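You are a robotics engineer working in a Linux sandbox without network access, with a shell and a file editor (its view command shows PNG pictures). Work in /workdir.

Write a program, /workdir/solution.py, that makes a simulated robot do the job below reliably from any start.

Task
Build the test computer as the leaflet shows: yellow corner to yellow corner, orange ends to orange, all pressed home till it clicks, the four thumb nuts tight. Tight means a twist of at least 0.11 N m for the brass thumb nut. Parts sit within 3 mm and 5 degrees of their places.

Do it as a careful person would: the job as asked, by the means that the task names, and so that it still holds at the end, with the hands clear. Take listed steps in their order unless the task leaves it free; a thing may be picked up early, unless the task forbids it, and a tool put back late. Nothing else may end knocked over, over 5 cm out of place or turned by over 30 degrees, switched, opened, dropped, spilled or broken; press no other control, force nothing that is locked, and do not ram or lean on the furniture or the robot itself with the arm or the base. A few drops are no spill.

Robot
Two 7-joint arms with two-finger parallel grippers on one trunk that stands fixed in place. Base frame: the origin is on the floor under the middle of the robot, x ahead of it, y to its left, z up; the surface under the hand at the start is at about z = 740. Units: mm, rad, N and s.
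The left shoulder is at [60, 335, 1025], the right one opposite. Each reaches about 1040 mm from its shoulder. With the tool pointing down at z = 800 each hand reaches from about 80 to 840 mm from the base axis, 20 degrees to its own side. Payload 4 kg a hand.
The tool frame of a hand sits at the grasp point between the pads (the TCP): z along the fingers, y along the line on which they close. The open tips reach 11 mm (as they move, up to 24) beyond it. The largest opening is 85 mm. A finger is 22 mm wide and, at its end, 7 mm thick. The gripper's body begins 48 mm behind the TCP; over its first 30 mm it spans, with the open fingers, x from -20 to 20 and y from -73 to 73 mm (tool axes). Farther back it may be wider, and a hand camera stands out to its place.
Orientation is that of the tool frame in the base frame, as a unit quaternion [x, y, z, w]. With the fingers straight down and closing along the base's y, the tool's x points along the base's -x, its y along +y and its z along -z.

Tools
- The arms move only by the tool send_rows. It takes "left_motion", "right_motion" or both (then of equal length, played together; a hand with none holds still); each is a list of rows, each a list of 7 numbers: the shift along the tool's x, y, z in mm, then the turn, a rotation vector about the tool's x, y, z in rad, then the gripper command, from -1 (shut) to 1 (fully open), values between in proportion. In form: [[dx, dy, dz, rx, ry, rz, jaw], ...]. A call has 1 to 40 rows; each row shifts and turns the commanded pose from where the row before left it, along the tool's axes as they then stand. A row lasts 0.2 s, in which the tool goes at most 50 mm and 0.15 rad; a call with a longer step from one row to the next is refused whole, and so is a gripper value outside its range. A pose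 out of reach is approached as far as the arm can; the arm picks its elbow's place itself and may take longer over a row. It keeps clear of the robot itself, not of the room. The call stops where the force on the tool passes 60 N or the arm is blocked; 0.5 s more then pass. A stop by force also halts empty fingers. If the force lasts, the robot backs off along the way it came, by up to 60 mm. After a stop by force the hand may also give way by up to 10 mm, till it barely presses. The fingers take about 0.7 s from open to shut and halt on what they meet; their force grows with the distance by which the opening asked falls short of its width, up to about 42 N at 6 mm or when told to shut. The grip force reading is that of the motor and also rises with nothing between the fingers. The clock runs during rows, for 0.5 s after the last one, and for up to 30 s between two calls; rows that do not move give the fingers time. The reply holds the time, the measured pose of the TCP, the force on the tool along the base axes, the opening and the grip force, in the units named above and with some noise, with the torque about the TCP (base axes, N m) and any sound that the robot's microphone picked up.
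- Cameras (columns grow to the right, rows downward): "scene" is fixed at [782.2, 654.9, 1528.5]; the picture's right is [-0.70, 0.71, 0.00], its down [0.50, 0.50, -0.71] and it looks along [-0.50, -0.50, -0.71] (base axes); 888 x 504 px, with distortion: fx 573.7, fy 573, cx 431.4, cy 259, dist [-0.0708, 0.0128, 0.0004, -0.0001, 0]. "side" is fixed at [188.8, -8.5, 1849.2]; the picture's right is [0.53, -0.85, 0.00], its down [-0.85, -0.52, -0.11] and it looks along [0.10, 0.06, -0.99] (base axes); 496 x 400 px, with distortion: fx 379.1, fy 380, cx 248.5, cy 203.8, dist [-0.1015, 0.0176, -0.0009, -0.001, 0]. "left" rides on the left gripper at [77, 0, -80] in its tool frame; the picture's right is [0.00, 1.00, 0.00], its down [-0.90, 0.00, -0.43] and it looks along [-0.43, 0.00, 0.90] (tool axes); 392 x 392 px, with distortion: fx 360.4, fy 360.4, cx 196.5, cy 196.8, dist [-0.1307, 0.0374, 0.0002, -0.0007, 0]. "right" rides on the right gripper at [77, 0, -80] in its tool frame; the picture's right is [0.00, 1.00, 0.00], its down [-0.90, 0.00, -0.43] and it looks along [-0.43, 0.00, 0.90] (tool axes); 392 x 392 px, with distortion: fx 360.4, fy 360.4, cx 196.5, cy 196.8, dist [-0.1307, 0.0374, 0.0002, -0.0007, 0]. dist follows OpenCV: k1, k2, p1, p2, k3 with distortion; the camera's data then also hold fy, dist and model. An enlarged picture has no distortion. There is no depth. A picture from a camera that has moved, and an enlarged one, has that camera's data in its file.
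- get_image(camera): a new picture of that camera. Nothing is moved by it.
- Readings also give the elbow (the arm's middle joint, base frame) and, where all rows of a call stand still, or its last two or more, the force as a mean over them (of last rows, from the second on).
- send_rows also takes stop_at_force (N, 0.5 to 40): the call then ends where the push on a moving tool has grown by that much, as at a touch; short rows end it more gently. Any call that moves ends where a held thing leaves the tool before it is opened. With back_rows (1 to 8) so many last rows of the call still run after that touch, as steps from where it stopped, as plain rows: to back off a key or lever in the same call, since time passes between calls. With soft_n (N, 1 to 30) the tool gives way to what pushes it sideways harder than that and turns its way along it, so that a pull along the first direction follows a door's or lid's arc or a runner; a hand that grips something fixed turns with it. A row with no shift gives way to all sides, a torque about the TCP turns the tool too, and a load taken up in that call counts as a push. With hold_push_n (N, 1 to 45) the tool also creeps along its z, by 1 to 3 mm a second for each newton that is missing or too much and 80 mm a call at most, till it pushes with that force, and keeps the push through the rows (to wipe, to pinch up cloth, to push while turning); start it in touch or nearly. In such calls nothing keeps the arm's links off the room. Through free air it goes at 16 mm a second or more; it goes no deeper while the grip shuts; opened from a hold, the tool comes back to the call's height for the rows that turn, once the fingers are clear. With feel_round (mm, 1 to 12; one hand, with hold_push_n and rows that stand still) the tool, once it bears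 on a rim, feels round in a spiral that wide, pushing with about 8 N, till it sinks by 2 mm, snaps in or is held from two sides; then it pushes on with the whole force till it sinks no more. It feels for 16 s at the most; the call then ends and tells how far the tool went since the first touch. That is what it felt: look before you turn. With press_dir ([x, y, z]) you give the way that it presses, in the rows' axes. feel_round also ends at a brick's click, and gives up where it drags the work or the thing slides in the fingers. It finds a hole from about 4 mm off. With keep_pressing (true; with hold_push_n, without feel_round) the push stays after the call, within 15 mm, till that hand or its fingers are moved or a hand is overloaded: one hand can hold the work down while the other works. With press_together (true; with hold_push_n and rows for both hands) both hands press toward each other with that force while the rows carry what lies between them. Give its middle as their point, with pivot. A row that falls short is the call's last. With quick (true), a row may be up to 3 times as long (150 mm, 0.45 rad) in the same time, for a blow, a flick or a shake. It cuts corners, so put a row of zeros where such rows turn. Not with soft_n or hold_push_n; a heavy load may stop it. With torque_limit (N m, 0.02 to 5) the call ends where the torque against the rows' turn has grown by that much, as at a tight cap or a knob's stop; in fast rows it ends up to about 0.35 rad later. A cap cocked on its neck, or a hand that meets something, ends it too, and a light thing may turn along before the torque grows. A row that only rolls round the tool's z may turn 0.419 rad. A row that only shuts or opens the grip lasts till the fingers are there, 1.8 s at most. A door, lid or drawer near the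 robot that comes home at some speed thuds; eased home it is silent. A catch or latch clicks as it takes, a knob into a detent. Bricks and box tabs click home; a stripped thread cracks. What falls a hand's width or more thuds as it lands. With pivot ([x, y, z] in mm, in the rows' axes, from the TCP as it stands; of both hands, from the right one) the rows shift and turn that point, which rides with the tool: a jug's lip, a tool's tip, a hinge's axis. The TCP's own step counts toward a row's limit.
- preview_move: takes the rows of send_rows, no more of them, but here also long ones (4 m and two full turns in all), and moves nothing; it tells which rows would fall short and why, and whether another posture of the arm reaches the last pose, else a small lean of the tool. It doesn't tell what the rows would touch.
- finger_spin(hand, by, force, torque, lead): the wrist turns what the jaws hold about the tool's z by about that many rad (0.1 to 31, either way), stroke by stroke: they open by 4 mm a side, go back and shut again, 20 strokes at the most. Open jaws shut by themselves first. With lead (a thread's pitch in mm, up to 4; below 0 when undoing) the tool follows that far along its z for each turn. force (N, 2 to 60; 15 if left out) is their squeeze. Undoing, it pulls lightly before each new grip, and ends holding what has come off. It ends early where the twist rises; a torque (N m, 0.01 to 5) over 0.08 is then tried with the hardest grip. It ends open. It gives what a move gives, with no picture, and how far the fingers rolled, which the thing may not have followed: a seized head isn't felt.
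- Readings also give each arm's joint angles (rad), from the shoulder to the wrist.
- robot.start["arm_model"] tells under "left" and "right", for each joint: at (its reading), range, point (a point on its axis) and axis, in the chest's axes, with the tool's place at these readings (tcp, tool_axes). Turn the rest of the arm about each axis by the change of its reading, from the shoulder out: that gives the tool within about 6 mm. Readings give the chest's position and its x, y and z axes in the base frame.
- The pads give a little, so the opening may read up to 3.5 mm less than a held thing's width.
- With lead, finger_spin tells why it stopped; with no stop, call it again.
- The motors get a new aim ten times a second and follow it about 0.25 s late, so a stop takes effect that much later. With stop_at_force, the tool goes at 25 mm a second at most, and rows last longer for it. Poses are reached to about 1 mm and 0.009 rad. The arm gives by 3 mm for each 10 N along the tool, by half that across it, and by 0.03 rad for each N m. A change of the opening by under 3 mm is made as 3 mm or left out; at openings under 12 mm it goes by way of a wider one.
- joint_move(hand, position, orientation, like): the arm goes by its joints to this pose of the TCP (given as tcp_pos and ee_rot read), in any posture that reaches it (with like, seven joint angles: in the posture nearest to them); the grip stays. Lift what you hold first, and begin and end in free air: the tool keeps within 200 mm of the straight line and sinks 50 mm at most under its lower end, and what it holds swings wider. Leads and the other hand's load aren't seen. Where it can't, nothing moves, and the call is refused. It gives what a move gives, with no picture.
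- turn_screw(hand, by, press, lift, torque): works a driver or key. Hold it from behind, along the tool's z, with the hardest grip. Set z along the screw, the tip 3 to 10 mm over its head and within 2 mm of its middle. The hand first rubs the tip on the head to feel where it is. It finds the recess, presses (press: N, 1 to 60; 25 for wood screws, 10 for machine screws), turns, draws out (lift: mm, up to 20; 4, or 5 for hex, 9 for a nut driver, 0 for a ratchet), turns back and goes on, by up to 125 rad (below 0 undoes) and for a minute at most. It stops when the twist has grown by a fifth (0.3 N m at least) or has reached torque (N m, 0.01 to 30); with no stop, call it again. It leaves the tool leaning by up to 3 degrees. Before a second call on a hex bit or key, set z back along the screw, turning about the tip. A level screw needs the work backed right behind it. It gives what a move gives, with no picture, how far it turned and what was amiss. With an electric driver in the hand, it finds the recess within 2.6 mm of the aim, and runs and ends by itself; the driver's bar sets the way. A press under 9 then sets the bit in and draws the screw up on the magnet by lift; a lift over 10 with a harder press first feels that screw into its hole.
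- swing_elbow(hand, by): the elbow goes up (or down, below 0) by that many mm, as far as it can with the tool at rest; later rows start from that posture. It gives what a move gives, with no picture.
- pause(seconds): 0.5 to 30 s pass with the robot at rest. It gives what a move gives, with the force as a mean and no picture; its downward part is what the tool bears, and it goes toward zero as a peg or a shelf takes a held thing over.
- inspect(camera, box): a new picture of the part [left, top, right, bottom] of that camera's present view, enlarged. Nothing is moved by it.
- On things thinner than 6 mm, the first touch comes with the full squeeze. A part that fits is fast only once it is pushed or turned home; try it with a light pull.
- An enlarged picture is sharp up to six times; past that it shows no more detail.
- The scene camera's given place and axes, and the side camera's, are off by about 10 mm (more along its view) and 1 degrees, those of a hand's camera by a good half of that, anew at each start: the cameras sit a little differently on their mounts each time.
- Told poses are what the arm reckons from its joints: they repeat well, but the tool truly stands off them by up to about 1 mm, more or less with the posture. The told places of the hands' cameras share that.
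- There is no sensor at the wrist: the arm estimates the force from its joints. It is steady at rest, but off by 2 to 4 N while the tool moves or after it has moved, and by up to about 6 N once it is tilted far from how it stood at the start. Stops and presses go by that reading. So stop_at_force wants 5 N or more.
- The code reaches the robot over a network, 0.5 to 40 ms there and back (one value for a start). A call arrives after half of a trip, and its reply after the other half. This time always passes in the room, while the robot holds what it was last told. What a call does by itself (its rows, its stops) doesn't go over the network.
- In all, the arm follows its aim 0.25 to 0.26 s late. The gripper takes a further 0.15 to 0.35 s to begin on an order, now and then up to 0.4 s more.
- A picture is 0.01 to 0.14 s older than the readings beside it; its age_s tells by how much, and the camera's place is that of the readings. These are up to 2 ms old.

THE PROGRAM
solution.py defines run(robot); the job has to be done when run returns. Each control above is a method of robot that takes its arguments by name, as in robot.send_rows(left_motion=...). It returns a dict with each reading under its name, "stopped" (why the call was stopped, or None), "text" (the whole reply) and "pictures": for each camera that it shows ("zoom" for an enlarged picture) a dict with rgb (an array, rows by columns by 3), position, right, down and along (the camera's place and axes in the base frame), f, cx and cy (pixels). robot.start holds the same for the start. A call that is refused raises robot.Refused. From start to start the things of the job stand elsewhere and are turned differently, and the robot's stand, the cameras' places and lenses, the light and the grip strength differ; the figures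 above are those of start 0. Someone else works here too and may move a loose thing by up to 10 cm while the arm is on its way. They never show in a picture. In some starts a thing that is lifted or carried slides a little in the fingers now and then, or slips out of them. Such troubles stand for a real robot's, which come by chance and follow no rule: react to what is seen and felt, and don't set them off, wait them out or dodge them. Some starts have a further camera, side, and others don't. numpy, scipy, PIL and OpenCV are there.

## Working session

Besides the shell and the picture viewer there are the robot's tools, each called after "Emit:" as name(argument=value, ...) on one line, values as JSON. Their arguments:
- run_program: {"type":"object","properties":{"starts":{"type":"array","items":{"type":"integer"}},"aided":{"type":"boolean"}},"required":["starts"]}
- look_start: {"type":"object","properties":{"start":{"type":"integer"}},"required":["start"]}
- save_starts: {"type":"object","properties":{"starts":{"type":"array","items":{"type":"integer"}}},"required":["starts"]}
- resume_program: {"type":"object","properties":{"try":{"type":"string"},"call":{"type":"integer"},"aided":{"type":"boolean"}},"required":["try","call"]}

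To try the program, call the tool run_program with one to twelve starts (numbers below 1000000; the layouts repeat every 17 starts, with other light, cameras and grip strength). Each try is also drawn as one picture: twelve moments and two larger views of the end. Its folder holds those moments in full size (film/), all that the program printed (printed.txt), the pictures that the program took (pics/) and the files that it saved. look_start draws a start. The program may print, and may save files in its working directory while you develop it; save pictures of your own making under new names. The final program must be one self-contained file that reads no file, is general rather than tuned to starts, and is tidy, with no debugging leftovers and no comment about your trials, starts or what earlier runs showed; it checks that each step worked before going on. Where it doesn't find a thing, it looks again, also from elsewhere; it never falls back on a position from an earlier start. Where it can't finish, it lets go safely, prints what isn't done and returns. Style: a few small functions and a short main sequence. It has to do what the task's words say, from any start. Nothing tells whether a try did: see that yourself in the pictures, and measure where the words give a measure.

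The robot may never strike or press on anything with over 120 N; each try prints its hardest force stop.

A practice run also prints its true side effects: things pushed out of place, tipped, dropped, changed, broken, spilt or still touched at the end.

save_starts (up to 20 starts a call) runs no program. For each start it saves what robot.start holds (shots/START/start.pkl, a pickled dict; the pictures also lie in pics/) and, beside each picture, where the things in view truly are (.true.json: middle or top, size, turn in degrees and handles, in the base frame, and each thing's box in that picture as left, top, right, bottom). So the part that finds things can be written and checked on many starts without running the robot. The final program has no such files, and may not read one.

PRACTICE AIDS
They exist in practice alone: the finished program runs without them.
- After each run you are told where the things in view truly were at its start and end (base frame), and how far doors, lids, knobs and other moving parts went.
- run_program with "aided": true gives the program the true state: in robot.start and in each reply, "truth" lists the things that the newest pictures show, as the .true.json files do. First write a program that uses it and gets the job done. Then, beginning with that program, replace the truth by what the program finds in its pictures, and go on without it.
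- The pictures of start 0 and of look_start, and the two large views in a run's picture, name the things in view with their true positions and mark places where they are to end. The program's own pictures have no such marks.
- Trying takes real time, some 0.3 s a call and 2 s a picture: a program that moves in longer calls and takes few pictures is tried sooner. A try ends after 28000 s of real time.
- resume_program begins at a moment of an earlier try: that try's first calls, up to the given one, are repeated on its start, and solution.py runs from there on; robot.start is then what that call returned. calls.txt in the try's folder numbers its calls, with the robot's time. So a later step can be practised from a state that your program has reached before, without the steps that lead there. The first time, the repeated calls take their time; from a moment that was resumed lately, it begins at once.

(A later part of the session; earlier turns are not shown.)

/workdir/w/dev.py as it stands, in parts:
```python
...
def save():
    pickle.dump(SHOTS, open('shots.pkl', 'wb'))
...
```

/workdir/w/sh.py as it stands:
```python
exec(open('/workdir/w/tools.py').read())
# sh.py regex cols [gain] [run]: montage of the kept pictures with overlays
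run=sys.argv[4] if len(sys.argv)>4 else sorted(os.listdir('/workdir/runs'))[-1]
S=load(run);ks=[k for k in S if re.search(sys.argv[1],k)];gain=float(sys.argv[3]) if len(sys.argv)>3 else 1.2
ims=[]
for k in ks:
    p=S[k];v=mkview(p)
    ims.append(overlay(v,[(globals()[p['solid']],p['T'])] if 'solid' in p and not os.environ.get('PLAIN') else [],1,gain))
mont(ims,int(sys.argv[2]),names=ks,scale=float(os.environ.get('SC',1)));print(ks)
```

```bash
cd /workdir; cat w/src/a_geometry.py w/src/b_models.py
```

```text
import functools
import itertools
import re

import cv2
import numpy as np
from scipy.spatial.transform import Rotation


class Trouble(Exception):
    """A step did not come out as it should."""


# ---------------------------------------------------------------- poses (4 x 4 matrices, mm)

def shift(x=0.0, y=0.0, z=0.0):
    T = np.eye(4)
    T[:3, 3] = x, y, z
    return T


def twist(v):
    """The pose with shift v[:3] and rotation vector v[3:]."""
    T = shift(*v[:3])
    T[:3, :3] = cv2.Rodrigues(np.array(v[3:6], float))[0]
    return T


def untwist(T):
    return np.r_[T[:3, 3], Rotation.from_matrix(T[:3, :3]).as_rotvec()]


def turn(axis, degrees):
    return twist(np.radians(degrees) * np.eye(6)[3 + "xyz".index(axis)])


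def inv(T):
    back = np.eye(4)
    back[:3, :3] = T[:3, :3].T
    back[:3, 3] = -T[:3, 3] @ T[:3, :3]
    return back


def carry(T, points):
    return np.asarray(points, float) @ T[:3, :3].T + T[:3, 3]


def apart(A, B):
    """Distance (mm) and angle (degrees) between two poses."""
    v = untwist(inv(A) @ B)
    return np.linalg.norm(v[:3]), np.degrees(np.linalg.norm(v[3:]))


def unit(v):
    return v / np.maximum(np.linalg.norm(v, axis=-1, keepdims=True), 1e-9)


DOWN = turn("y", 180)


# ---------------------------------------------------------------- solids made of boxes and upright rods

def box(x, y, z):
    """A box; each extent is a (from, to) pair, or a width centred on zero."""
    lo, hi = np.array([e if isinstance(e, tuple) else (-e / 2, e / 2) for e in (x, y, z)], float).T
    return np.r_[(lo + hi) / 2, np.abs(hi - lo) / 2, 0]


def block(x, y, dx, dy, z):
    return box((x - dx / 2, x + dx / 2), (y - dy / 2, y + dy / 2), z)


def rod(x, y, diameter, z):
    return np.r_[block(x, y, diameter, diameter, z)[:6], 1]


CORNERS = np.array(list(itertools.product((-1, 1), repeat=3)), float)


class Solid:
    """Pieces fill space; marks only add edges to be seen, such as prints and the mouths of slots."""

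    def __init__(self, pieces, marks=(), spacing=1.0):
        self.pieces, self.drawn, self.spacing = np.array(pieces), np.array([*pieces, *marks]), spacing
        self.corners = (self.pieces[:, None, :3] + CORNERS * self.pieces[:, None, 3:6]).reshape(-1, 3)
        self.middle = (self.corners.min(0) + self.corners.max(0)) / 2
        self.radius = np.linalg.norm(self.corners - self.middle, axis=1).max()

    def edges(self):
        """Rows of piece number, place in the piece (-1..1), direction, and side for a rod's flank."""
        rows = []
        for k, piece in enumerate(self.drawn):
            half = piece[3:6]
            ends = [(-1, 1) if h else (1,) for h in half]
            if piece[6]:
                rim = np.pi * self.spread(np.pi * half[0])
                rows += [(k, np.cos(a), np.sin(a), z, -np.sin(a), np.cos(a), 0, 0) for z in ends[2] for a in rim]
                rows += [(k, 0, 0, z, 0, 0, 1, side) for side in (-1, 1) for z in self.spread(half[2])]
                continue
            for axis in range(3):
                places = itertools.product(*[self.spread(half[i]) if i == axis else ends[i] for i in range(3)])
                rows += [(k, *place, *np.eye(3)[axis], 0) for place in places]
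        return np.array(rows)

    def spread(self, half):
        n = round(2 * half / self.spacing)
        return (np.arange(n) + 0.5) * 2 / max(n, 1) - 1

    def edge_points(self, rows, eye):
        """Where these edge rows lie as seen from the eye, or from each of several eyes."""
        piece = self.drawn[rows[:, 0].astype(int)]
        way = eye[..., None, :2] - piece[:, :2]
        flank = np.arccos(np.minimum(1, piece[:, 3] / (np.linalg.norm(way, axis=-1) + 1e-6)))
        a = np.arctan2(way[..., 1], way[..., 0]) + rows[:, 7] * flank
        return piece[:, :3] + piece[:, 3:6] * (rows[:, 1:4] + np.stack([np.cos(a), np.sin(a), 0 * a], -1) * np.abs(rows[:, 7:]))

    def hides(self, points, eye, grow=-0.03):
        """Which points have a piece between them and the eye."""
        points, way = (np.moveaxis(a, -1, 0).astype(np.float32) for a in (points, eye - points + 1e-5))
        hidden = np.zeros(points.shape[1:], bool)
        for piece in self.pieces.astype(np.float32):
            start, half = [p - c for p, c in zip(points, piece)], piece[3:6] + np.float32(grow)
            spans = [(-s / w, h / np.abs(w)) for s, w, h in zip(start, way, half)]
            if piece[6]:
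                a = way[0] ** 2 + way[1] ** 2
                square = half[0] ** 2 * a - (start[0] * way[1] - start[1] * way[0]) ** 2
                spans[:2] = [(-(start[0] * way[0] + start[1] * way[1]) / a, np.sign(square) * np.sqrt(np.abs(square)) / a)]
            enter = functools.reduce(np.maximum, [mid - reach for mid, reach in spans], 0)
            hidden |= enter < functools.reduce(np.minimum, [mid + reach for mid, reach in spans], 1)
        return hidden

    def at(self, T):
        """The pieces as rows of middle, half sizes and axes, in the frame that T leads to."""
        return np.c_[carry(T, self.pieces[:, :3]), self.pieces[:, 3:6], np.tile(T[:3, :3].T.ravel(), (len(self.pieces), 1))]


def gaps(first, second):
    """For each box of first, its least gap to the boxes of second (separating axes)."""
    between = second[None, :, :3] - first[:, None, :3]
    size = np.linalg.norm(first[:, 3:6], axis=1)[:, None] + np.linalg.norm(second[:, 3:6], axis=1)
    gap = np.linalg.norm(between, axis=2) - size
    i, j = np.nonzero(gap < 40)
    A, B = first[i, 6:].reshape(-1, 3, 3), second[j, 6:].reshape(-1, 3, 3)
    axes = unit(np.concatenate([A, B, np.cross(A[:, :, None], B[:, None] + 1e-5).reshape(-1, 9, 3)], axis=1))
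    spans = np.abs(axes @ A.transpose(0, 2, 1)) @ first[i, 3:6, None] + np.abs(axes @ B.transpose(0, 2, 1)) @ second[j, 3:6, None]
    gap[i, j] = (np.abs(axes @ between[i, j, :, None]) - spans).max(axis=(1, 2), initial=-np.inf)
    return gap.min(axis=1, initial=np.inf)


# ---------------------------------------------------------------- the gripper, in the tool's frame

def tip_reach(opening):
    return np.sqrt(57.49 ** 2 - (opening / 2 - 5.6) ** 2) - 33


@functools.cache
def fingers(narrow, wide):
    """The room that the fingers take between two openings."""
    near, far, pieces = tip_reach(wide), tip_reach(narrow), [box(40, 138, (-100, -58)), box(30, 60, (-70, -46))]
    for s in (-1, 1):
        inner, outer = s * narrow / 2, s * wide / 2
        pieces += [box(22, (inner, outer + s * 6.5), (near - 38, far - 3)), box(16, (inner, outer + s * 6.5), (far - 3, far)),
                   box(15, (inner, outer + s * 11), (near - 38, far - 6.5)), box(15, (inner, outer + s * 13.2), (near - 38, far - 9.5)),
                   *(box(width, (inner, s * (wide / 2 + 32 + max(37 - wide / 2, 0) * share)), (-70, far - back))
                     for width, back, share in ((30, 38, 0.15), (38, 54, 0.45), (38, 68, 0.75)))]
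    return Solid(pieces)


WRIST = Solid([box(78, 80, (-150, -95)), box((-58, 0), 50, (-122, -82)),
               box((0, 102), 34, (-130, -81)), box(96, 110, (-310, -140)), box((0, 85), 92, (-170, -132))])
SIGHT, SIGHT_PLACE = Solid([box(14, 18, (-130, -28))]), shift(z=20) @ turn("y", -37)
PAD_AXES = turn("x", 90)
OPEN_PADS = Solid([piece for s in (-1, 1) for piece in (
    box(22, (-26.5, 6), (s * 42.6, s * 44.1)), box(22, (-26.5, 6), (s * 44.1, s * 49.1)),
    box(12, (5.9, 11), (s * 42.6, s * 49.1)), *(rod(x, 6, 10, (s * 42.6, s * 49.1)) for x in (-6, 6)))], spacing=0.5)


# ---------------------------------------------------------------- the bench, in the frame of the seated board

TABLE, MAT = -38.2, -27.2
STUDS = [(52, -96), (86, 96), (-86, 96), (-86, -68)]
POST = (81.1, -116.1)
PLATE = Solid([box((-107.6, 127.6), (-146.6, 122.6), (-21.6, -13.6)), rod(*POST, 10.6, (-13.6, 79.3)), rod(*POST, 3.7, (79.3, 87.5)),
               *(rod(*stud, 8.4, (-13.6, -1.6)) for stud in STUDS), *(rod(*stud, 3.8, (-1.6, 8.2)) for stud in STUDS)],
              [block(0, y, 121, 41, (-13.6, -13.6)) for y in (-60, 0, 60)], 1.5)
STUD = Solid([rod(0, 0, 3.8, (0, 8.2))], [rod(0, 0, 1.7, (10.4, 10.4))], 0.25)
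HOLDERS = Solid([block(x, y, dx, dy, (MAT, MAT + height)) for x, y, dx, dy, height in (
    (-58.2, -207.1, 26, 26, 13.6), (-62.2, -289.1, 48, 48, 15), (-62.2, -372.1, 20, 20, 8.6), (-128.2, -207.1, 18, 36, 9),
    (-128.2, -262.1, 19, 27.5, 10), (-128.2, -317.1, 18, 25.5, 10), (-128.2, -372.1, 20, 27.5, 13), (54.8, -227.1, 44, 44, 8),
    (54.8, -295.1, 95, 40.5, 12), (44.3, -353.1, 148, 20, 14), (44.3, -401.1, 148, 20, 14), (147.5, -274.2, 17, 96, 9.5))])
FLOORING = Solid([box((-200, 700), 2000, (-100, TABLE)), box((-160, 176), (-428, 408), (TABLE, MAT))])
FURNITURE = Solid([box((-140, 300), (-730, -488), (TABLE, 30)), box((-170, 330), (425, 750), (TABLE, 50)),
                   box((-200, 900), (-900, -735), (TABLE, 900)), box((-600, -208), 2000, (-100, -10))])
LEAFLET = Solid([box((0, 350), (-400, 340), (-100, 0))])
LEAFLET_PLACE = shift(190, 0, TABLE) @ turn("y", -57)
UNSEEN = Solid([box((200, 1200), 3000, (700, 900))])
TRUNK = Solid([rod(60, 335, 110, (700, 1080)), rod(60, -335, 110, (700, 1080)), rod(0, 0, 90, (700, 1700))])


# ---------------------------------------------------------------- the parts, each upright with the end that goes in at z = 0

class Grip:
    """Where the tool stands in the part's frame, and the width between the pads."""

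    def __init__(self, pose, width, cost):
        self.pose, self.width, self.cost, self.depth = pose, width, cost, 20


def grips(point, across, width, bite, leans=(0, 15, 30), cost=0):
    """Grips that close on the point, across z or across a bearing in degrees, with the tips bite mm past it."""
    base = shift(*point) @ (turn("x", 90) if across == "z" else turn("z", across - 90)) @ DOWN
    return [Grip(base @ turn("y", lean) @ turn("z", flip) @ shift(z=bite - tip_reach(width)), width, cost)
            for lean in sorted({*leans, *(-a for a in leans)} - {-180}) for flip in (0, 180)]


class Part:
    """Seat is its place on the board, travel how far it slides in, home where its holder keeps it."""

    def __init__(self, name, solid, grips, seat, travel, home=None, turns=(0, 180)):
        self.name, self.solid, self.grips, self.travel, self.turns = name, solid, grips, travel, turns
        self.seat, self.home = shift(*seat), home and shift(*home)
        self.pose, self.seated = None, False


ROUND = range(0, 360, 30)
ANY_LEAN = (0, 15, 30, 45, 60, 75, 90, 120, 150, 180)
BOARD = Solid(
    [box(190, 210, (-1.6, 0)), block(-35.5, -92.6, 114.5, 23.4, (0, 32.5)), block(-34.2, -68.1, 84.5, 16.1, (0, 20.3)),
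     block(-22, -5, 50.1, 50.1, (0, 3)), block(-84, 20, 9.6, 17.1, (0, 9.6)), block(47, -25, 8.7, 17.1, (0, 6.6)),
     block(40, -62, 6.4, 25, (0, 5.9)), block(47, 15, 18.1, 16.1, (0, 4)), block(72, -14.5, 7.8, 89.2, (0, 11)),
     block(83, 66, 7.7, 15.1, (0, 6.6)), block(-16, 97, 52.2, 10.2, (0, 12.5)), block(-27, -51.5, 78, 8, (0, 5)),
     *(rod(x, -5, 11.1, (0, 8)) for x in (-62, 18)), *(rod(47, y, 8.5, (0, 4)) for y in (1, 29)),
     *(block(-7, y, 144, 6.7, (0, 7)) for y in (54, 63.5, 73, 82.5)), *(rod(x, -42, 6, (0, 7)) for x in range(-62, 9, 10))],
    [block(-22, -5, 36.2, 36.2, (3.1, 3.1)), block(-22, -5, 16, 12, (3.1, 3.1)), *(rod(*stud, 4.6, (0, 0)) for stud in STUDS)], 1.2)
NUT = Solid([rod(0, 0, 15, (4, 14)), rod(0, 0, 9.5, (0, 4))], [rod(0, 0, 4.4, (14, 14))], 0.4)
PROCESSOR = Solid([box(40, 40, (0, 1.3)), box(31.7, 31.7, (1.3, 5))], spacing=0.6)
FRAME = Solid([box(56.8, 56.8, (0, 6.8))], [box(34.7, 34.7, (6.8, 6.8))], 0.8)
HEAT_SINK = Solid([box(26, 36, (4, 7)), *(block(x, 0, 1.6, 36, (7, 18)) for x in np.linspace(-12.2, 12.2, 7)),
                   *(rod(0, y, 3.4, (0, 4)) for y in (-14, 14))], spacing=0.8)
WIRELESS = Solid([box(8.7, 29.6, (5.5, 33)), box(1.4, 18.6, (0, 5.5))], spacing=0.5)
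SECURITY = Solid([box(5.6, 15.4, (6.5, 27.7)), box(3, 11.6, (0, 6.5))], spacing=0.4)
BEEPER = Solid([rod(0, 0, 12, (14.5, 24)), box(6, 12, (6.5, 14.5)), box(2.5, 10, (0, 6.5))], spacing=0.4)
BOOT_STICK = Solid([box(7.5, 16.4, (9, 46.7)), box(4.4, 12, (0, 9))], spacing=0.5)
MEMORY = Solid([box((-50, 66.3), 6, (6, 35)), box((-66.5, -50), 6, (6, 35)), box(129, 1.3, (0, 6))], spacing=1.0)
COOLER = Solid(
    [box(84, 40.2, (37.5, 107.9)), box(88, (20, 48.7), (29, 31)), box(92, 13.4, (16.8, 19)), box(34, 34, (5.9, 14)),
     *(piece for s in (-1, 1) for piece in (
         block(s * 42.8, 34.3, 2.4, 28.8, (31, 68)), block(s * 38.6, 47.5, 10.8, 2.4, (31, 68)), rod(s * 40, 0, 4.2, (0.5, 16.8)),
         rod(s * 40, 0, 8.6, (19, 23)), rod(s * 28, 12, 5.9, (20, 109.6)), rod(s * 28, -12, 5.9, (20, 109.6))))], spacing=1.2)
FAN = Solid([box(79.2, 25, (0, 79.4)), box(32.2, 20, (79.4, 82.6))], spacing=1.0)
CARD = Solid([box(1.6, (-88.6, 60.5), (8, 66.5)), box((0.8, 16.3), (-71.1, 51.1), (14.9, 65)), box((-1.6, 18.4), (-88.6, -87.6), (8.5, 77.2)),
              box((-1.6, 18.4), (-109.2, -87.6), (76.2, 77.2)), box(1.6, 80, (0, 8))], [rod(9.1, -101.6, 5.7, (77.2, 77.2))], 1.2)


def kit_parts():
    """The parts in the leaflet's order."""
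    def nut(x, y, z):
        return Part("thumb nut", NUT, [g for a in range(0, 180, 30) for g in grips((0, 0, 9), a, 16, 4, (0, 15, 30, 45, 60))], (x, y, z), 9, turns=ROUND)

    def memory(y, home):
        return Part("memory module", MEMORY, [g for x in (0, -20, 20, -40, 40) for bite in (5.5, 12) for g in grips((x, 0, 35), 90, 6, bite, (0,), abs(x) / 10 + 6 / bite)], (-5, y, 1), 6, (44.8, home, MAT), (0,))

    return [
        Part("mainboard", BOARD, grips((-20, -92.6, 27), 90, 23.4, 5.5, (0,)), (0, 0, 0), 10, turns=(0,)),
        *(nut(*stud, 0) for stud in STUDS[:3]),
        Part("processor", PROCESSOR, grips((0, 0, 3.2), 0, 32, 1.4, (0,)) + grips((0, 0, 3.2), 90, 32, 1.4, (0,)),
             (-22, -5, 3), 3, (-58.2, -207.1, -13.6), (0,)),
        Part("socket frame", FRAME, [g for y in (-18, 18) for g in grips((0, y, 4), 0, 57, 2.5, (0,))] + grips((0, 0, 4), 90, 57, 1.5, (0,)),
             (-22, -5, 1.7), 5, (-62.2, -289.1, -17.2), (0, 90, 180, 270)),
        Part("chipset heat sink", HEAT_SINK, grips((0, 0, 12), 0, 26, 5, (0, 15, 30, 45)) + grips((0, 0, 12), 90, 36, 5, (0, 15, 30, 45)),
             (47, 15, 0), 4, (-62.2, -372.1, -22.6)),
        Part("wireless module", WIRELESS, grips((0, 0, 25), 0, 9, 8) + grips((0, 0, 20), 90, 30, 4, ANY_LEAN), (40, -62, 0.5), 5),
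        Part("security module", SECURITY, grips((0, 0, 20), 0, 6, 7) + grips((0, 0, 20), 90, 16, 7), (47, -25, 0.5), 6, (-128.2, -262.1, -23.2)),
        Part("beeper module", BEEPER, [g for a in range(0, 180, 30) for g in grips((0, 0, 19), a, 12, 4, ANY_LEAN)], (83, 66, 0.5), 6),
        Part("boot stick", BOOT_STICK, grips((0, 0, 36), 0, 8, 10) + grips((0, 0, 36), 90, 17, 10), (-84, 20, 0.5), 9, (-128.2, -372.1, -23.2)),
        memory(63.5, -353.1), memory(82.5, -401.1),
        Part("tower cooler", COOLER, grips((0, 0, 92), 90, 40, 14), (-22, -5, 2.1), 6, (54.8, -227.1, -25.2), (0,)),
        Part("cooler fan", FAN, grips((0, 0, 68), 90, 25, 12) + grips((0, 0, 68), 0, 80, 12), (-22, 28.3, 33), 37, (54.8, -295.1, MAT)),
        Part("video card", CARD, grips((7.6, -5, 52), 0, 17, 12), (72, -14.5, 2), 9, (147.5, -274.2, MAT), (0,)),
        nut(*POST, 80.3)]
```

```bash
cd /workdir; python3 -c "
from PIL import Image
a=[Image.open(f'runs/021_start13/film/{n}.png') for n in ('04_137s','05_171s','06_204s','07_255s')]
print(a[0].size)
W,H=a[0].size
o=Image.new('RGB',(2*W,2*H))
for i,x in enumerate(a): o.paste(x,((i%2)*W,(i//2)*H))
o.save('w/a.png')"; ls runs/020_start13/film; cat runs/021_start13/printed.txt | head
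```

```text
(640, 400)
00_27s.png
01_44s.png
02_57s.png
03_79s.png
04_98s.png
05_121s.png
06_137s.png
07_162s.png
08_195s.png
09_231s.png
10_257s.png
11_290s.png
```

View /workdir/w/a.png

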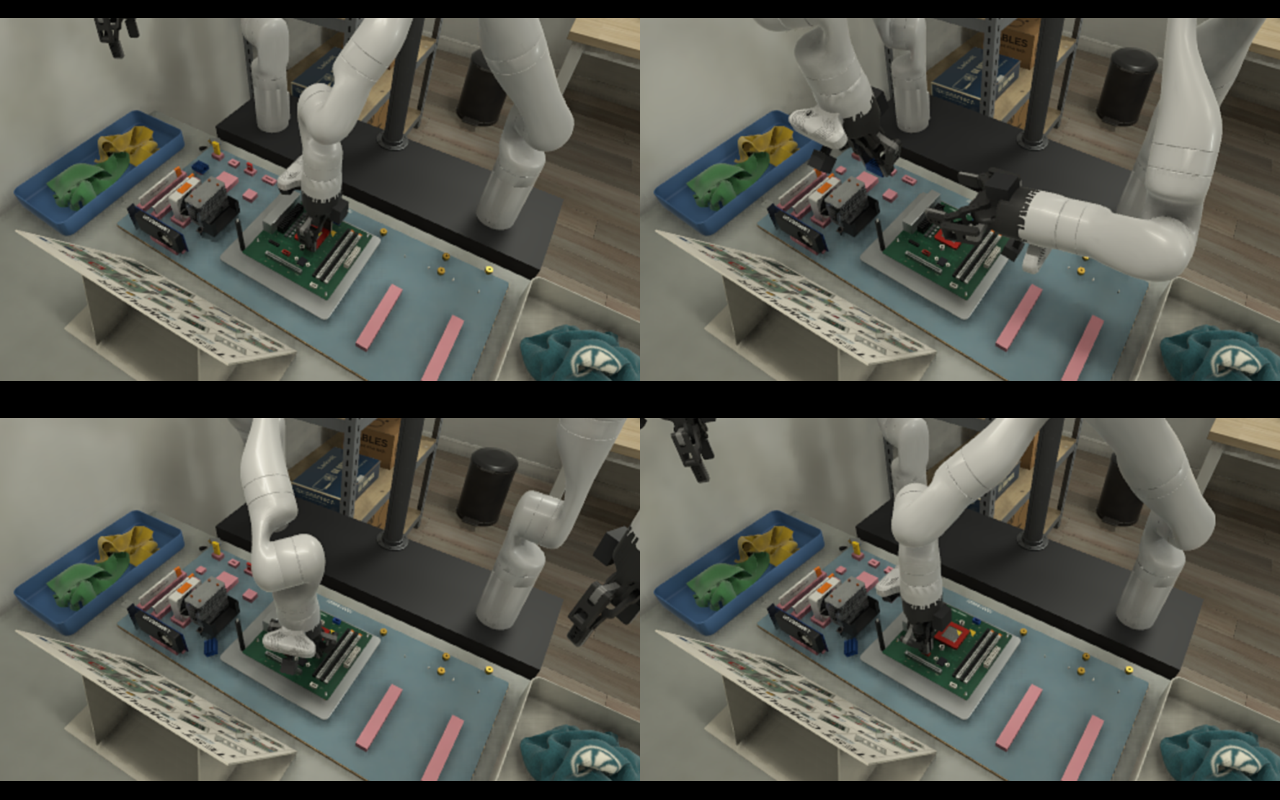

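```bash
cd /workdir; python3 w/sh.py 'side' 5; cat w/dev.py; cat w/src/c_vision.py
```

```text
['stick_side0', 'stick_side1', 'memory_side0', 'memory_sidez0', 'memory_side1', 'memory_sidez1', 'cooler_side0', 'cooler_sidez0', 'cooler_side1', 'cooler_sidez1', 'fan_side0', 'fan_sidez0', 'fan_side1', 'fan_sidez1', 'card_side0', 'card_sidez0', 'card_side1', 'card_sidez1']


import pickle, time, os, sys, glob, traceback
SHOTS = {}
LOG = open('log.txt', 'w')
DEG = np.array([1, 1, 1, 57.2958, 57.2958, 57.2958])
CALLS = [0]
CLOCK = [0.0]
def note(*a):
    with np.printoptions(precision=2, suppress=True, linewidth=220):
        print('[%d %.0f]' % (CALLS[0], CLOCK[0]), *[round(float(x), 2) if isinstance(x, (float, np.floating)) else x for x in a], file=LOG, flush=True)
def dv(T): return untwist(T) * DEG
def keep(name, hand, view, **more):
    SHOTS[name] = dict(rgb=view.rgb, f=view.f, cx=view.centre[0] + .5, cy=view.centre[1] + .5, tool=view.tool, side=hand.side, width=float(hand.read('width')), mount=hand.mount, **more)
    return view
def save():
    pickle.dump(SHOTS, open('shots.pkl', 'wb'))
START = int(os.getcwd().split('start')[-1].split('_')[0]) if 'start' in os.getcwd() else 0
LAYOUT = START % 17
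OFFSET = np.array({0:(0,0),3:(0,0),11:(0,0),4:(0,-150),5:(0,-150),6:(0,-150),15:(0,-150),16:(0,-200),9:(150,-350),12:(150,-450)}.get(LAYOUT,(0,-100))+(0,))
sys.path.insert(0,'/workdir/w')
class Spy:
    def __init__(self, robot, start=None):
        self._r, self.start, self.Refused = robot, start or robot.start, robot.Refused
    def __getattr__(self, name):
        f = getattr(self._r, name)
        def call(**k):
            CALLS[0] += 1
            r = f(**k)
            CLOCK[0] = r.get('time_s', CLOCK[0])
            if name not in ('inspect', 'get_image'):
                side = k.get('hand') or ('left' if 'left_motion' in k else 'right')
                opts = {a: b for a, b in k.items() if 'motion' not in a}
                rows = k.get(side + '_motion', ())
                extra = [l for l in r['text'].split('\n') if l.strip() and not l.startswith(('left_', 'right_', 'time_s', 'chest'))]
                print('[%d %.1f]' % (CALLS[0], CLOCK[0]), name, side[0], len(rows), opts or '', r[side + '_tcp_pos'], 'F', r[side + '_ft_force'], 'M', r[side + '_torque'], 'w', r[side + '_width'], r[side + '_grip_force'], 'q', r[side + '_joint angles'], *extra, file=RAW, flush=True)
            return r
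        return call
RAW = open('raw.txt', 'w')
def checkpoint(bench, label=''):
    st = dict(label=label, calls=CALLS[0], start=bench.link.robot.start, frame=bench.frame, time=bench.link.readings['time_s'],
              parts=[{k: v for k, v in vars(p).items() if k in ('pose', 'seated', 'sure', 'placed')} for p in bench.parts],
              hands=[dict(mount=h.mount, opening=h.opening, held=h.held, grip=h.grip and vars(h.grip), part=h.part and bench.parts.index(h.part)) for h in bench.hands])
    st['start'] = {k: ({c: {a: (b if a != 'rgb' else np.zeros(b.shape[:2] + (0,))) for a, b in p.items()} for c, p in v.items()} if k == 'pictures' else v) for k, v in st['start'].items()}
    bench.link.act('pause', seconds=0.5)
    st['calls'], st['time'] = CALLS[0], bench.link.readings['time_s']
    pickle.dump(st, open('state_%d_%.2f.pkl' % (CALLS[0], st['time']), 'wb'))
    note('CHECKPOINT', label, 'call', CALLS[0])
def open_bench(robot):
    t = robot.start['time_s']
    if t < 1:
        return Bench(Spy(robot)), False
    found = sorted(glob.glob('/workdir/runs/*_start%d*/state_*.pkl' % START), key=lambda f: (round(abs(float(f.split('_')[-1][:-4]) - t), 1), -os.path.getmtime(f)))
    st = pickle.load(open(found[0], 'rb'))
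    note('resumed', found[0], t)
    bench = Bench(Spy(robot, st['start']))
    bench.link.readings, bench.frame, CALLS[0] = robot.start, st['frame'], st['calls']
    for p, d in zip(bench.parts, st['parts']): vars(p).update(d)
    for h, d in zip(bench.hands, st['hands']):
        vars(h).update(d); h.part = None if d['part'] is None else bench.parts[d['part']]
        if d['grip']: h.grip = Grip.__new__(Grip); vars(h.grip).update(d['grip'])
    return bench, True
def sname(solid): return next((k for k, v in globals().items() if v is solid), '?')
_refit, _look = refit, Bench.look
LAST = []
def look_(self, hand, *a):
    v = _look(self, hand, *a); LAST[:] = [v]; return v
Bench.look = look_
def refit(bench, hand, solid, T, loose, reach=1.5, without=(), axes=np.eye(4), focus=None):
    P, sc = _refit(bench, hand, solid, T, loose, reach, without, axes, focus)
    who = sys._getframe(1).f_code.co_name
    m = carry(P, solid.middle) - carry(T, solid.middle)
    note('  refit', who, sname(solid), 'moved', m @ axes[:3, :3], dv(P @ inv(T))[3:] @ axes[:3, :3], 'score', sc, 'at', P[:3, 3])
    keep('%d_%s_%s' % (CALLS[0], who, sname(solid)), hand, LAST[0], T=P, solid=sname(solid))
    return P, sc


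# ---------------------------------------------------------------- pictures

class View:
    """An enlarged picture with the true pose of its camera."""

    def __init__(self, picture, pose, screens=()):
        self.rgb, self.pose, self.screens = picture["rgb"], pose, list(screens)
        self.f, self.centre = picture["f"], np.array([picture["cx"], picture["cy"]]) - 0.5
        self.size = np.array(self.rgb.shape[1::-1])
        self.smooth = cv2.GaussianBlur(self.rgb.astype(np.float32), (0, 0), 0.9)
        self.slopes = [cv2.Sobel(self.smooth, -1, *d, scale=1 / 8) for d in ((1, 0), (0, 1))]

    def project(self, points):
        c = carry(inv(self.pose), points)
        return self.centre + self.f * c[..., :2] / np.maximum(c[..., 2:], 1.0)

    def inside(self, pixels, rim=3):
        return np.all((pixels > rim) & (pixels < self.size - 1 - rim), axis=-1)

    def on_level(self, pixels, z):
        """Where the rays through these pixels meet the height z."""
        flat = (np.asarray(pixels) - self.centre) / self.f
        ray = np.concatenate([flat, flat[..., :1] * 0 + 1], axis=-1) @ self.pose[:3, :3].T
        return self.pose[:3, 3] + ray * (z - self.pose[2, 3]) / ray[..., 2:]

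    def shows(self, points):
        """Which points are in the picture and not behind one of the known things."""
        shown = self.inside(self.project(points))
        for solid, T in self.screens:
            back = inv(T)
            shown[shown] = ~solid.hides(carry(back, points[shown]), carry(back, self.pose[:3, 3]), 0.15)
        return shown

    def visible_edges(self, solid, T):
        eye = carry(inv(T), self.pose[:3, 3])
        points = solid.edge_points(solid.edges, eye)
        shown = self.shows(carry(T, points))
        shown[shown] = ~solid.hides(points[shown], eye)
        return solid.edges[shown]

    def trace(self, solid, T, rows):
        """The points of these edge rows, their pixels and their normals in the picture."""
        points = carry(T, solid.edge_points(rows, carry(inv(T), self.pose[:3, 3])))
        pixels = self.project(points)
        along = unit(self.project(points + 0.1 * rows[:, 4:7] @ T[:3, :3].T) - pixels)
        return points, pixels, along[:, ::-1] * (1, -1)

    def contrast(self, pixels, normals):
        """The slope of colour across the given normals, less that along the edges."""
        gx, gy = (sample(s, pixels) for s in self.slopes)
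        nx, ny = normals[..., :1], normals[..., 1:]
        across, along = (np.sqrt(((gx * a + gy * b) ** 2).sum(-1)) for a, b in ((nx, ny), (ny, -nx)))
        return np.maximum(across - along, 0)

    def nearest_edges(self, pixels, normals, reach):
        """Per pixel, how far along its normal the likeliest edge lies, and how distinct that is."""
        steps = np.arange(-int(reach) - 2, int(reach) + 3, dtype=np.float32)
        c = self.contrast(pixels[:, None] + steps[:, None] * normals[:, None], normals[:, None])
        before, here, after = c[:, :-2], c[:, 1:-1], c[:, 2:]
        distinct = here / (here + FAINT) * ((here >= before) & (here > after))
        best = (distinct * np.exp(-(steps[1:-1] / reach) ** 2)).argmax(1)
        before, here, after, distinct = (a[np.arange(len(c)), best] for a in (before, here, after, distinct))
        return steps[1:-1][best] + np.clip((after - before) / (4 * here - 2 * before - 2 * after + 1e-6), -1, 1), distinct


FAINT = 4.0


def sample(image, pixels):
    grid = np.asarray(pixels, np.float32).reshape(len(pixels), -1, 2)
    return cv2.remap(image, grid, None, cv2.INTER_LINEAR).reshape(*pixels.shape[:-1], *image.shape[2:])


def fit(solid, T, views, reach, loose=(20, 20, 20, 30, 30, 30), slack=0.02, rounds=8, axes=np.eye(4)):
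    """Pull the pose T until the solid's edges lie on those in the views; give it with the share of edges met.

    Edges are first sought within reach mm. The pose may leave T by about loose (mm and degrees, along the
    given axes), and each camera may be about slack mm beside its place.
    """
    first, offsets = T @ shift(*solid.middle), np.zeros((len(views), 2))
    root = np.kron(np.eye(2), axes[:3, :3].T @ T[:3, :3]) / np.r_[loose[:3], np.radians(loose[3:])][:, None]
    stiff = np.eye(6 + offsets.size) / slack ** 2
    stiff[:6, :6] = root.T @ root
    met = np.zeros(2)
    for count, left in enumerate(np.linspace(1, 0, rounds)):
        if count % 4 == 0:
            edges = [view.visible_edges(solid, T) for view in views]
        centre = T @ shift(*solid.middle)
        H, g = stiff, -stiff @ np.r_[untwist(inv(first) @ centre), offsets.ravel()]
        met = np.zeros(2)
        for k, view in enumerate(views):
            if len(edges[k]) < 5:
                continue
            points, pixels, normals = view.trace(solid, T, edges[k])
            ray = carry(inv(view.pose), points)
            scale = view.f / ray[:, 2].mean()
            window = 1.5 * max(reach * scale / 1.5, 1) ** left
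            miss, distinct = view.nearest_edges(pixels + offsets[k] * scale, normals, window)
            pull = np.c_[normals, -(normals * ray[:, :2]).sum(1) / ray[:, 2]] * view.f / ray[:, 2:]
            pull = pull @ view.pose[:3, :3].T @ T[:3, :3]
            J = np.zeros((len(points), len(g)))
            J[:, :6] = np.c_[pull, np.cross(carry(inv(centre), points), pull)]
            J[:, 6 + 2 * k:8 + 2 * k] = normals * scale
            weight = distinct ** 2 / (1 + (2 * miss / window) ** 2) / (window ** 2 * 4)
            H, g = H + J.T @ (J * weight[:, None]), g + J.T @ (weight * miss)
            met += (distinct * np.exp(-(miss / max(1.5, 0.15 * scale)) ** 2)).sum(), len(points)
        step = np.linalg.solve(H, g)
        T, offsets = centre @ twist(step) @ shift(*-solid.middle), offsets + step[6:].reshape(-1, 2)
    return T, met[0] / max(met[1], 30)


def match_table(view, solid, poses, cell, span):
    """For each pose, how well its edges match the picture when shifted by up to span cells of so many mm."""
    middle = carry(poses[0], solid.middle)
    size = cell * view.f / carry(inv(view.pose), middle)[2]
    kernel, pad = np.ones((int(size) // 2 * 2 + 1,) * 2, np.uint8), 2 * span + 1
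    maps = []
    for a in np.arange(8) * np.pi / 8:
        across, along = (np.linalg.norm(view.slopes[0] * np.cos(b) + view.slopes[1] * np.sin(b), axis=2) for b in (a, a + np.pi / 2))
        strength = np.maximum(across - 1.5 * along, 0).astype(np.float32)
        spread = cv2.GaussianBlur(cv2.dilate(strength / (strength + 2 * FAINT), kernel), (0, 0), size / 2.5)
        maps.append(np.pad(cv2.resize(spread * 255, None, fx=1 / size, fy=1 / size, interpolation=cv2.INTER_AREA), pad).astype(np.uint8))
    windows = np.lib.stride_tricks.sliding_window_view(np.array(maps), (pad, pad), axis=(1, 2))
    rows = solid.edges[np.random.default_rng(0).permutation(len(solid.edges))[:200 if len(poses) > 99 else 2000]]
    R, t = poses[:, :3, :3], poses[:, None, :3, 3]
    eyes = (view.pose[:3, 3] - t) @ R
    points = solid.edge_points(rows, eyes[:, 0])
    shown = ~solid.hides(points, eyes)
    points = points @ R.transpose(0, 2, 1) + t
    shown[shown] = view.shows(points[shown])
    pixels = view.project(points)
    along = view.project(points + 0.1 * rows[:, 4:7] @ R.transpose(0, 2, 1)) - pixels
    bins = np.round(np.arctan2(along[..., 0], -along[..., 1]) * 8 / np.pi).astype(int) % 8
    x, y = np.moveaxis(((pixels + 0.5) / size).astype(int) + span + 1, -1, 0)
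    sums = [windows[bins[i, k], y[i, k], x[i, k]].sum(0) for i, k in enumerate(shown)]
    return np.array(sums) / 255, shown.sum(1), size


def search(solid, poses, views, reach, cell, best=8):
    """The poses, shifted by up to reach (mm in x, y, z), whose edges match the views best; with their scores."""
    poses = np.array(poses)
    moves = np.array(list(itertools.product(*[cell * np.arange(-(r // cell), r // cell + 1) for r in reach])))
    middle, total, count = carry(poses[0], solid.middle), 0, 0
    span = int(np.linalg.norm(moves, axis=1).max() / cell) + 1
    for view in views:
        table, number, size = match_table(view, solid, poses, cell, span)
        x, y = np.clip(np.round((view.project(middle + moves) - view.project(middle)) / size).astype(int) + span, 0, 2 * span).T
        total, count = total + table[:, y, x], count + number
    scores = total / (count[:, None] + 10)
    return [(shift(*moves[scores[i].argmax()]) @ poses[i], scores[i].max()) for i in np.argsort(-scores.max(1))[:best]]
```

View /workdir/w/a.png

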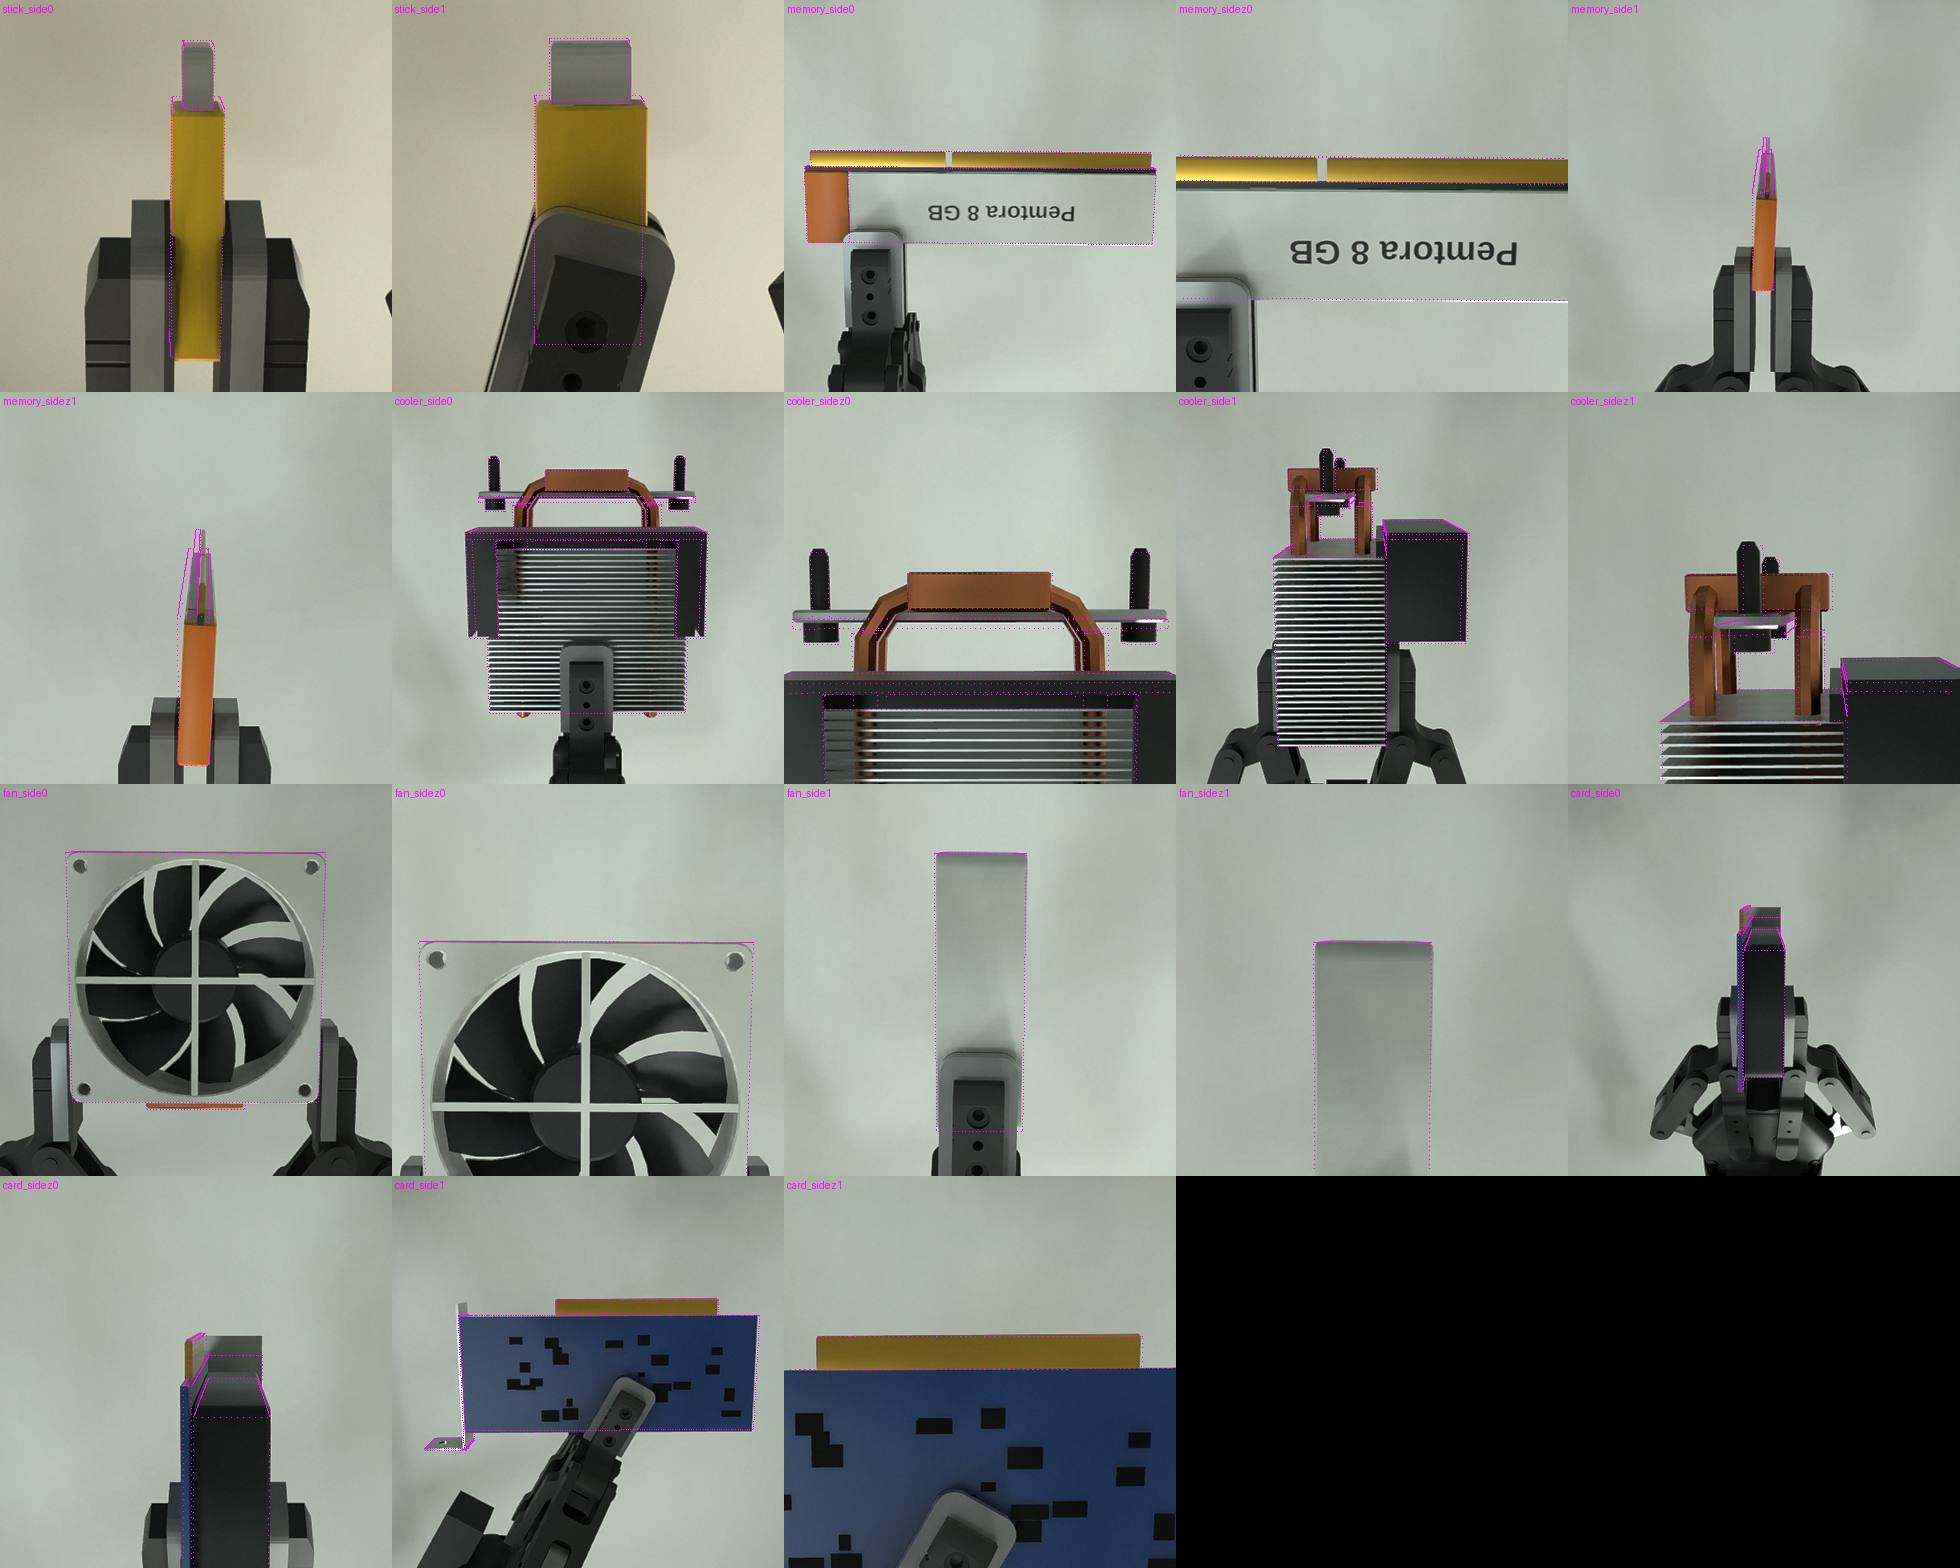

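```bash
cd /workdir; python3 w/sh.py '_run_' 4; grep -E '^\[(23[3-9]|27[2-9]|31[0-9]|39[0-6]) ' runs/021_start13/raw.txt | cut -c1-260 | sed 's/ q \[[^]]*\]//; s/stops so far.*//'
```

```text
['203_run_FRAME', '239_run_BOOT_STICK', '280_run_MEMORY', '320_run_MEMORY', '358_run_COOLER', '396_run_FAN']
[233 332.8] pause r 0 {'seconds': 0.5} [366.4, -458.0, 1095.5] F [-0.4, 0.5, 0.6] M [-0.14, -0.12, 0.1] w 84.8 0.0 
[234 334.9] send_rows l 20 {'stop_at_force': 6} [314.7, 41.0, 836.5] F [-0.8, 0.1, 0.8] M [0.07, -0.09, 0.35] w 8.0 36.0 left joints allow a turn about the tool's z of: [3.491, -5.061] 
[235 337.0] send_rows l 20 {'stop_at_force': 12} [314.6, 41.5, 834.3] F [-0.6, 1.3, -2.7] M [0.1, 0.05, 0.14] w 8.0 35.5 left joints allow a turn about the tool's z of: [3.491, -5.061] heard: snap stops so 
[236 338.2] send_rows l 1  [314.7, 41.3, 835.5] F [-0.4, 0.3, -0.7] M [0.03, 0.13, 0.17] w 22.0 0.0 left joints allow a turn about the tool's z of: [3.491, -5.061] 
[237 339.1] send_rows l 2  [314.9, 44.9, 845.4] F [0.0, 0.3, -1.0] M [-0.04, -0.01, 0.08] w 22.0 0.0 left joints allow a turn about the tool's z of: [3.491, -5.061] 
[238 340.4] send_rows l 4  [313.8, 54.6, 882.9] F [-0.7, 1.3, -0.3] M [0.04, -0.13, 0.13] w 22.0 0.1 left joints allow a turn about the tool's z of: [3.491, -5.061] 
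[272 381.9] pause r 0 {'seconds': 0.5} [394.5, 80.6, 841.4] F [1.0, 0.3, 1.7] M [0.09, -0.02, 0.09] w 6.0 34.6 
[273 383.7] send_rows r 16 {'stop_at_force': 6} [394.1, 80.7, 839.8] F [0.6, -0.4, 1.7] M [0.06, 0.01, 0.19] w 6.0 34.7 right joints allow a turn about the tool's z of: [2.967, -4.712] 
[274 386.1] send_rows r 19 {'stop_at_force': 12} [394.3, 80.7, 838.6] F [0.5, -0.6, 1.2] M [0.08, -0.05, 0.19] w 6.0 35.1 right joints allow a turn about the tool's z of: [2.967, -4.712] 
[275 389.2] send_rows r 21 {'stop_at_force': 18} [393.9, 81.4, 837.2] F [0.0, -0.9, 1.5] M [0.08, -0.29, 0.03] w 6.4 34.4 right joints allow a turn about the tool's z of: [2.967, -4.712] 
[276 393.4] send_rows r 24 {'stop_at_force': 24} [393.8, 80.7, 834.6] F [0.4, -0.2, 1.1] M [0.02, 0.04, 0.19] w 6.4 34.3 right joints allow a turn about the tool's z of: [2.967, -4.712] heard: snap stops so
[277 394.5] send_rows r 1  [393.8, 80.6, 834.5] F [0.7, 0.2, 0.4] M [0.03, 0.02, 0.16] w 20.0 0.1 right joints allow a turn about the tool's z of: [2.967, -4.712] 
[278 395.6] send_rows r 3  [393.6, 79.9, 846.9] F [0.3, 0.2, -0.4] M [0.02, -0.12, 0.12] w 20.0 0.1 right joints allow a turn about the tool's z of: [2.967, -4.712] 
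[279 397.0] send_rows r 4  [393.7, 79.5, 884.1] F [0.8, 0.5, 0.6] M [-0.09, -0.01, 0.11] w 20.0 0.1 right joints allow a turn about the tool's z of: [2.967, -4.712] 
[310 433.5] pause r 0 {'seconds': 0.5} [352.7, 99.0, 842.6] F [0.6, -0.7, -0.8] M [0.11, -0.07, 0.14] w 6.4 34.1 
[311 435.5] send_rows r 17 {'stop_at_force': 6} [352.6, 99.6, 839.9] F [-0.4, 0.4, -0.5] M [-0.04, -0.12, 0.15] w 6.4 34.9 right joints allow a turn about the tool's z of: [2.793, -4.887] 
[312 437.7] send_rows r 18 {'stop_at_force': 12} [352.7, 99.5, 839.7] F [-0.2, -0.2, 1.1] M [-0.02, -0.27, 0.11] w 6.4 34.0 right joints allow a turn about the tool's z of: [2.793, -4.887] 
[313 440.6] send_rows r 21 {'stop_at_force': 18} [351.9, 99.9, 839.7] F [-0.3, 1.6, 0.2] M [-0.17, -0.09, 0.27] w 6.4 35.0 right joints allow a turn about the tool's z of: [2.967, -4.887] 
[314 445.1] send_rows r 25 {'stop_at_force': 24} [352.0, 99.0, 834.5] F [-0.3, 1.0, 2.2] M [-0.17, -0.12, 0.24] w 6.4 34.7 right joints allow a turn about the tool's z of: [2.967, -4.887] 
[315 449.4] send_rows r 24 {'stop_at_force': 30} [352.1, 99.8, 834.4] F [-1.2, 0.6, 1.7] M [-0.16, -0.01, 0.22] w 6.4 34.6 right joints allow a turn about the tool's z of: [2.967, -4.887] 
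[316 454.6] send_rows r 29 {'stop_at_force': 38} [352.5, 99.3, 834.1] F [-1.6, -0.5, 1.4] M [-0.14, -0.14, 0.06] w 6.4 34.7 right joints allow a turn about the tool's z of: [2.967, -4.887] 
[317 456.0] send_rows r 1  [352.4, 99.3, 834.1] F [-0.6, -0.1, 0.6] M [-0.08, -0.18, 0.12] w 14.8 0.1 right joints allow a turn about the tool's z of: [2.967, -4.887] 
[318 457.1] send_rows r 3  [352.6, 98.6, 846.5] F [0.8, -0.1, -1.0] M [-0.04, 0.1, 0.11] w 14.8 0.0 right joints allow a turn about the tool's z of: [2.967, -4.887] 
[319 458.4] send_rows r 4  [353.3, 97.8, 883.4] F [-0.5, 0.1, -0.5] M [-0.15, -0.14, 0.06] w 14.8 0.0 right joints allow a turn about the tool's z of: [2.793, -4.887] 
[390 555.4] send_rows r 40 {'stop_at_force': 6} [376.7, 44.1, 883.3] F [0.0, 0.5, 1.1] M [-0.05, -0.13, 0.16] w 79.9 35.2 right joints allow a turn about the tool's z of: [4.712, -3.316] 
[391 557.5] send_rows r 14 {'stop_at_force': 12} [376.6, 44.2, 883.3] F [0.8, 0.2, 1.5] M [-0.1, 0.06, 0.19] w 79.9 35.1 right joints allow a turn about the tool's z of: [4.712, -3.316] 
[392 560.2] send_rows r 18 {'stop_at_force': 18} [376.4, 44.4, 882.3] F [0.9, 2.3, -1.0] M [-0.23, -0.08, 0.02] w 79.9 35.5 right joints allow a turn about the tool's z of: [4.712, -3.316] heard: snap stops 
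[393 561.4] send_rows r 1  [376.5, 44.4, 882.6] F [0.6, 1.0, -0.3] M [-0.19, -0.14, 0.1] w 85.3 0.1 right joints allow a turn about the tool's z of: [4.712, -3.316] 
[394 562.3] send_rows r 2  [376.3, 44.1, 895.2] F [-0.3, -1.1, -1.1] M [0.2, -0.23, -0.02] w 85.3 0.1 right joints allow a turn about the tool's z of: [4.712, -3.316] 
[395 563.6] send_rows r 4  [376.2, 43.2, 931.4] F [-0.6, -0.3, -1.4] M [-0.01, -0.31, 0.07] w 85.3 0.1 right joints allow a turn about the tool's z of: [4.712, -3.142] 
```

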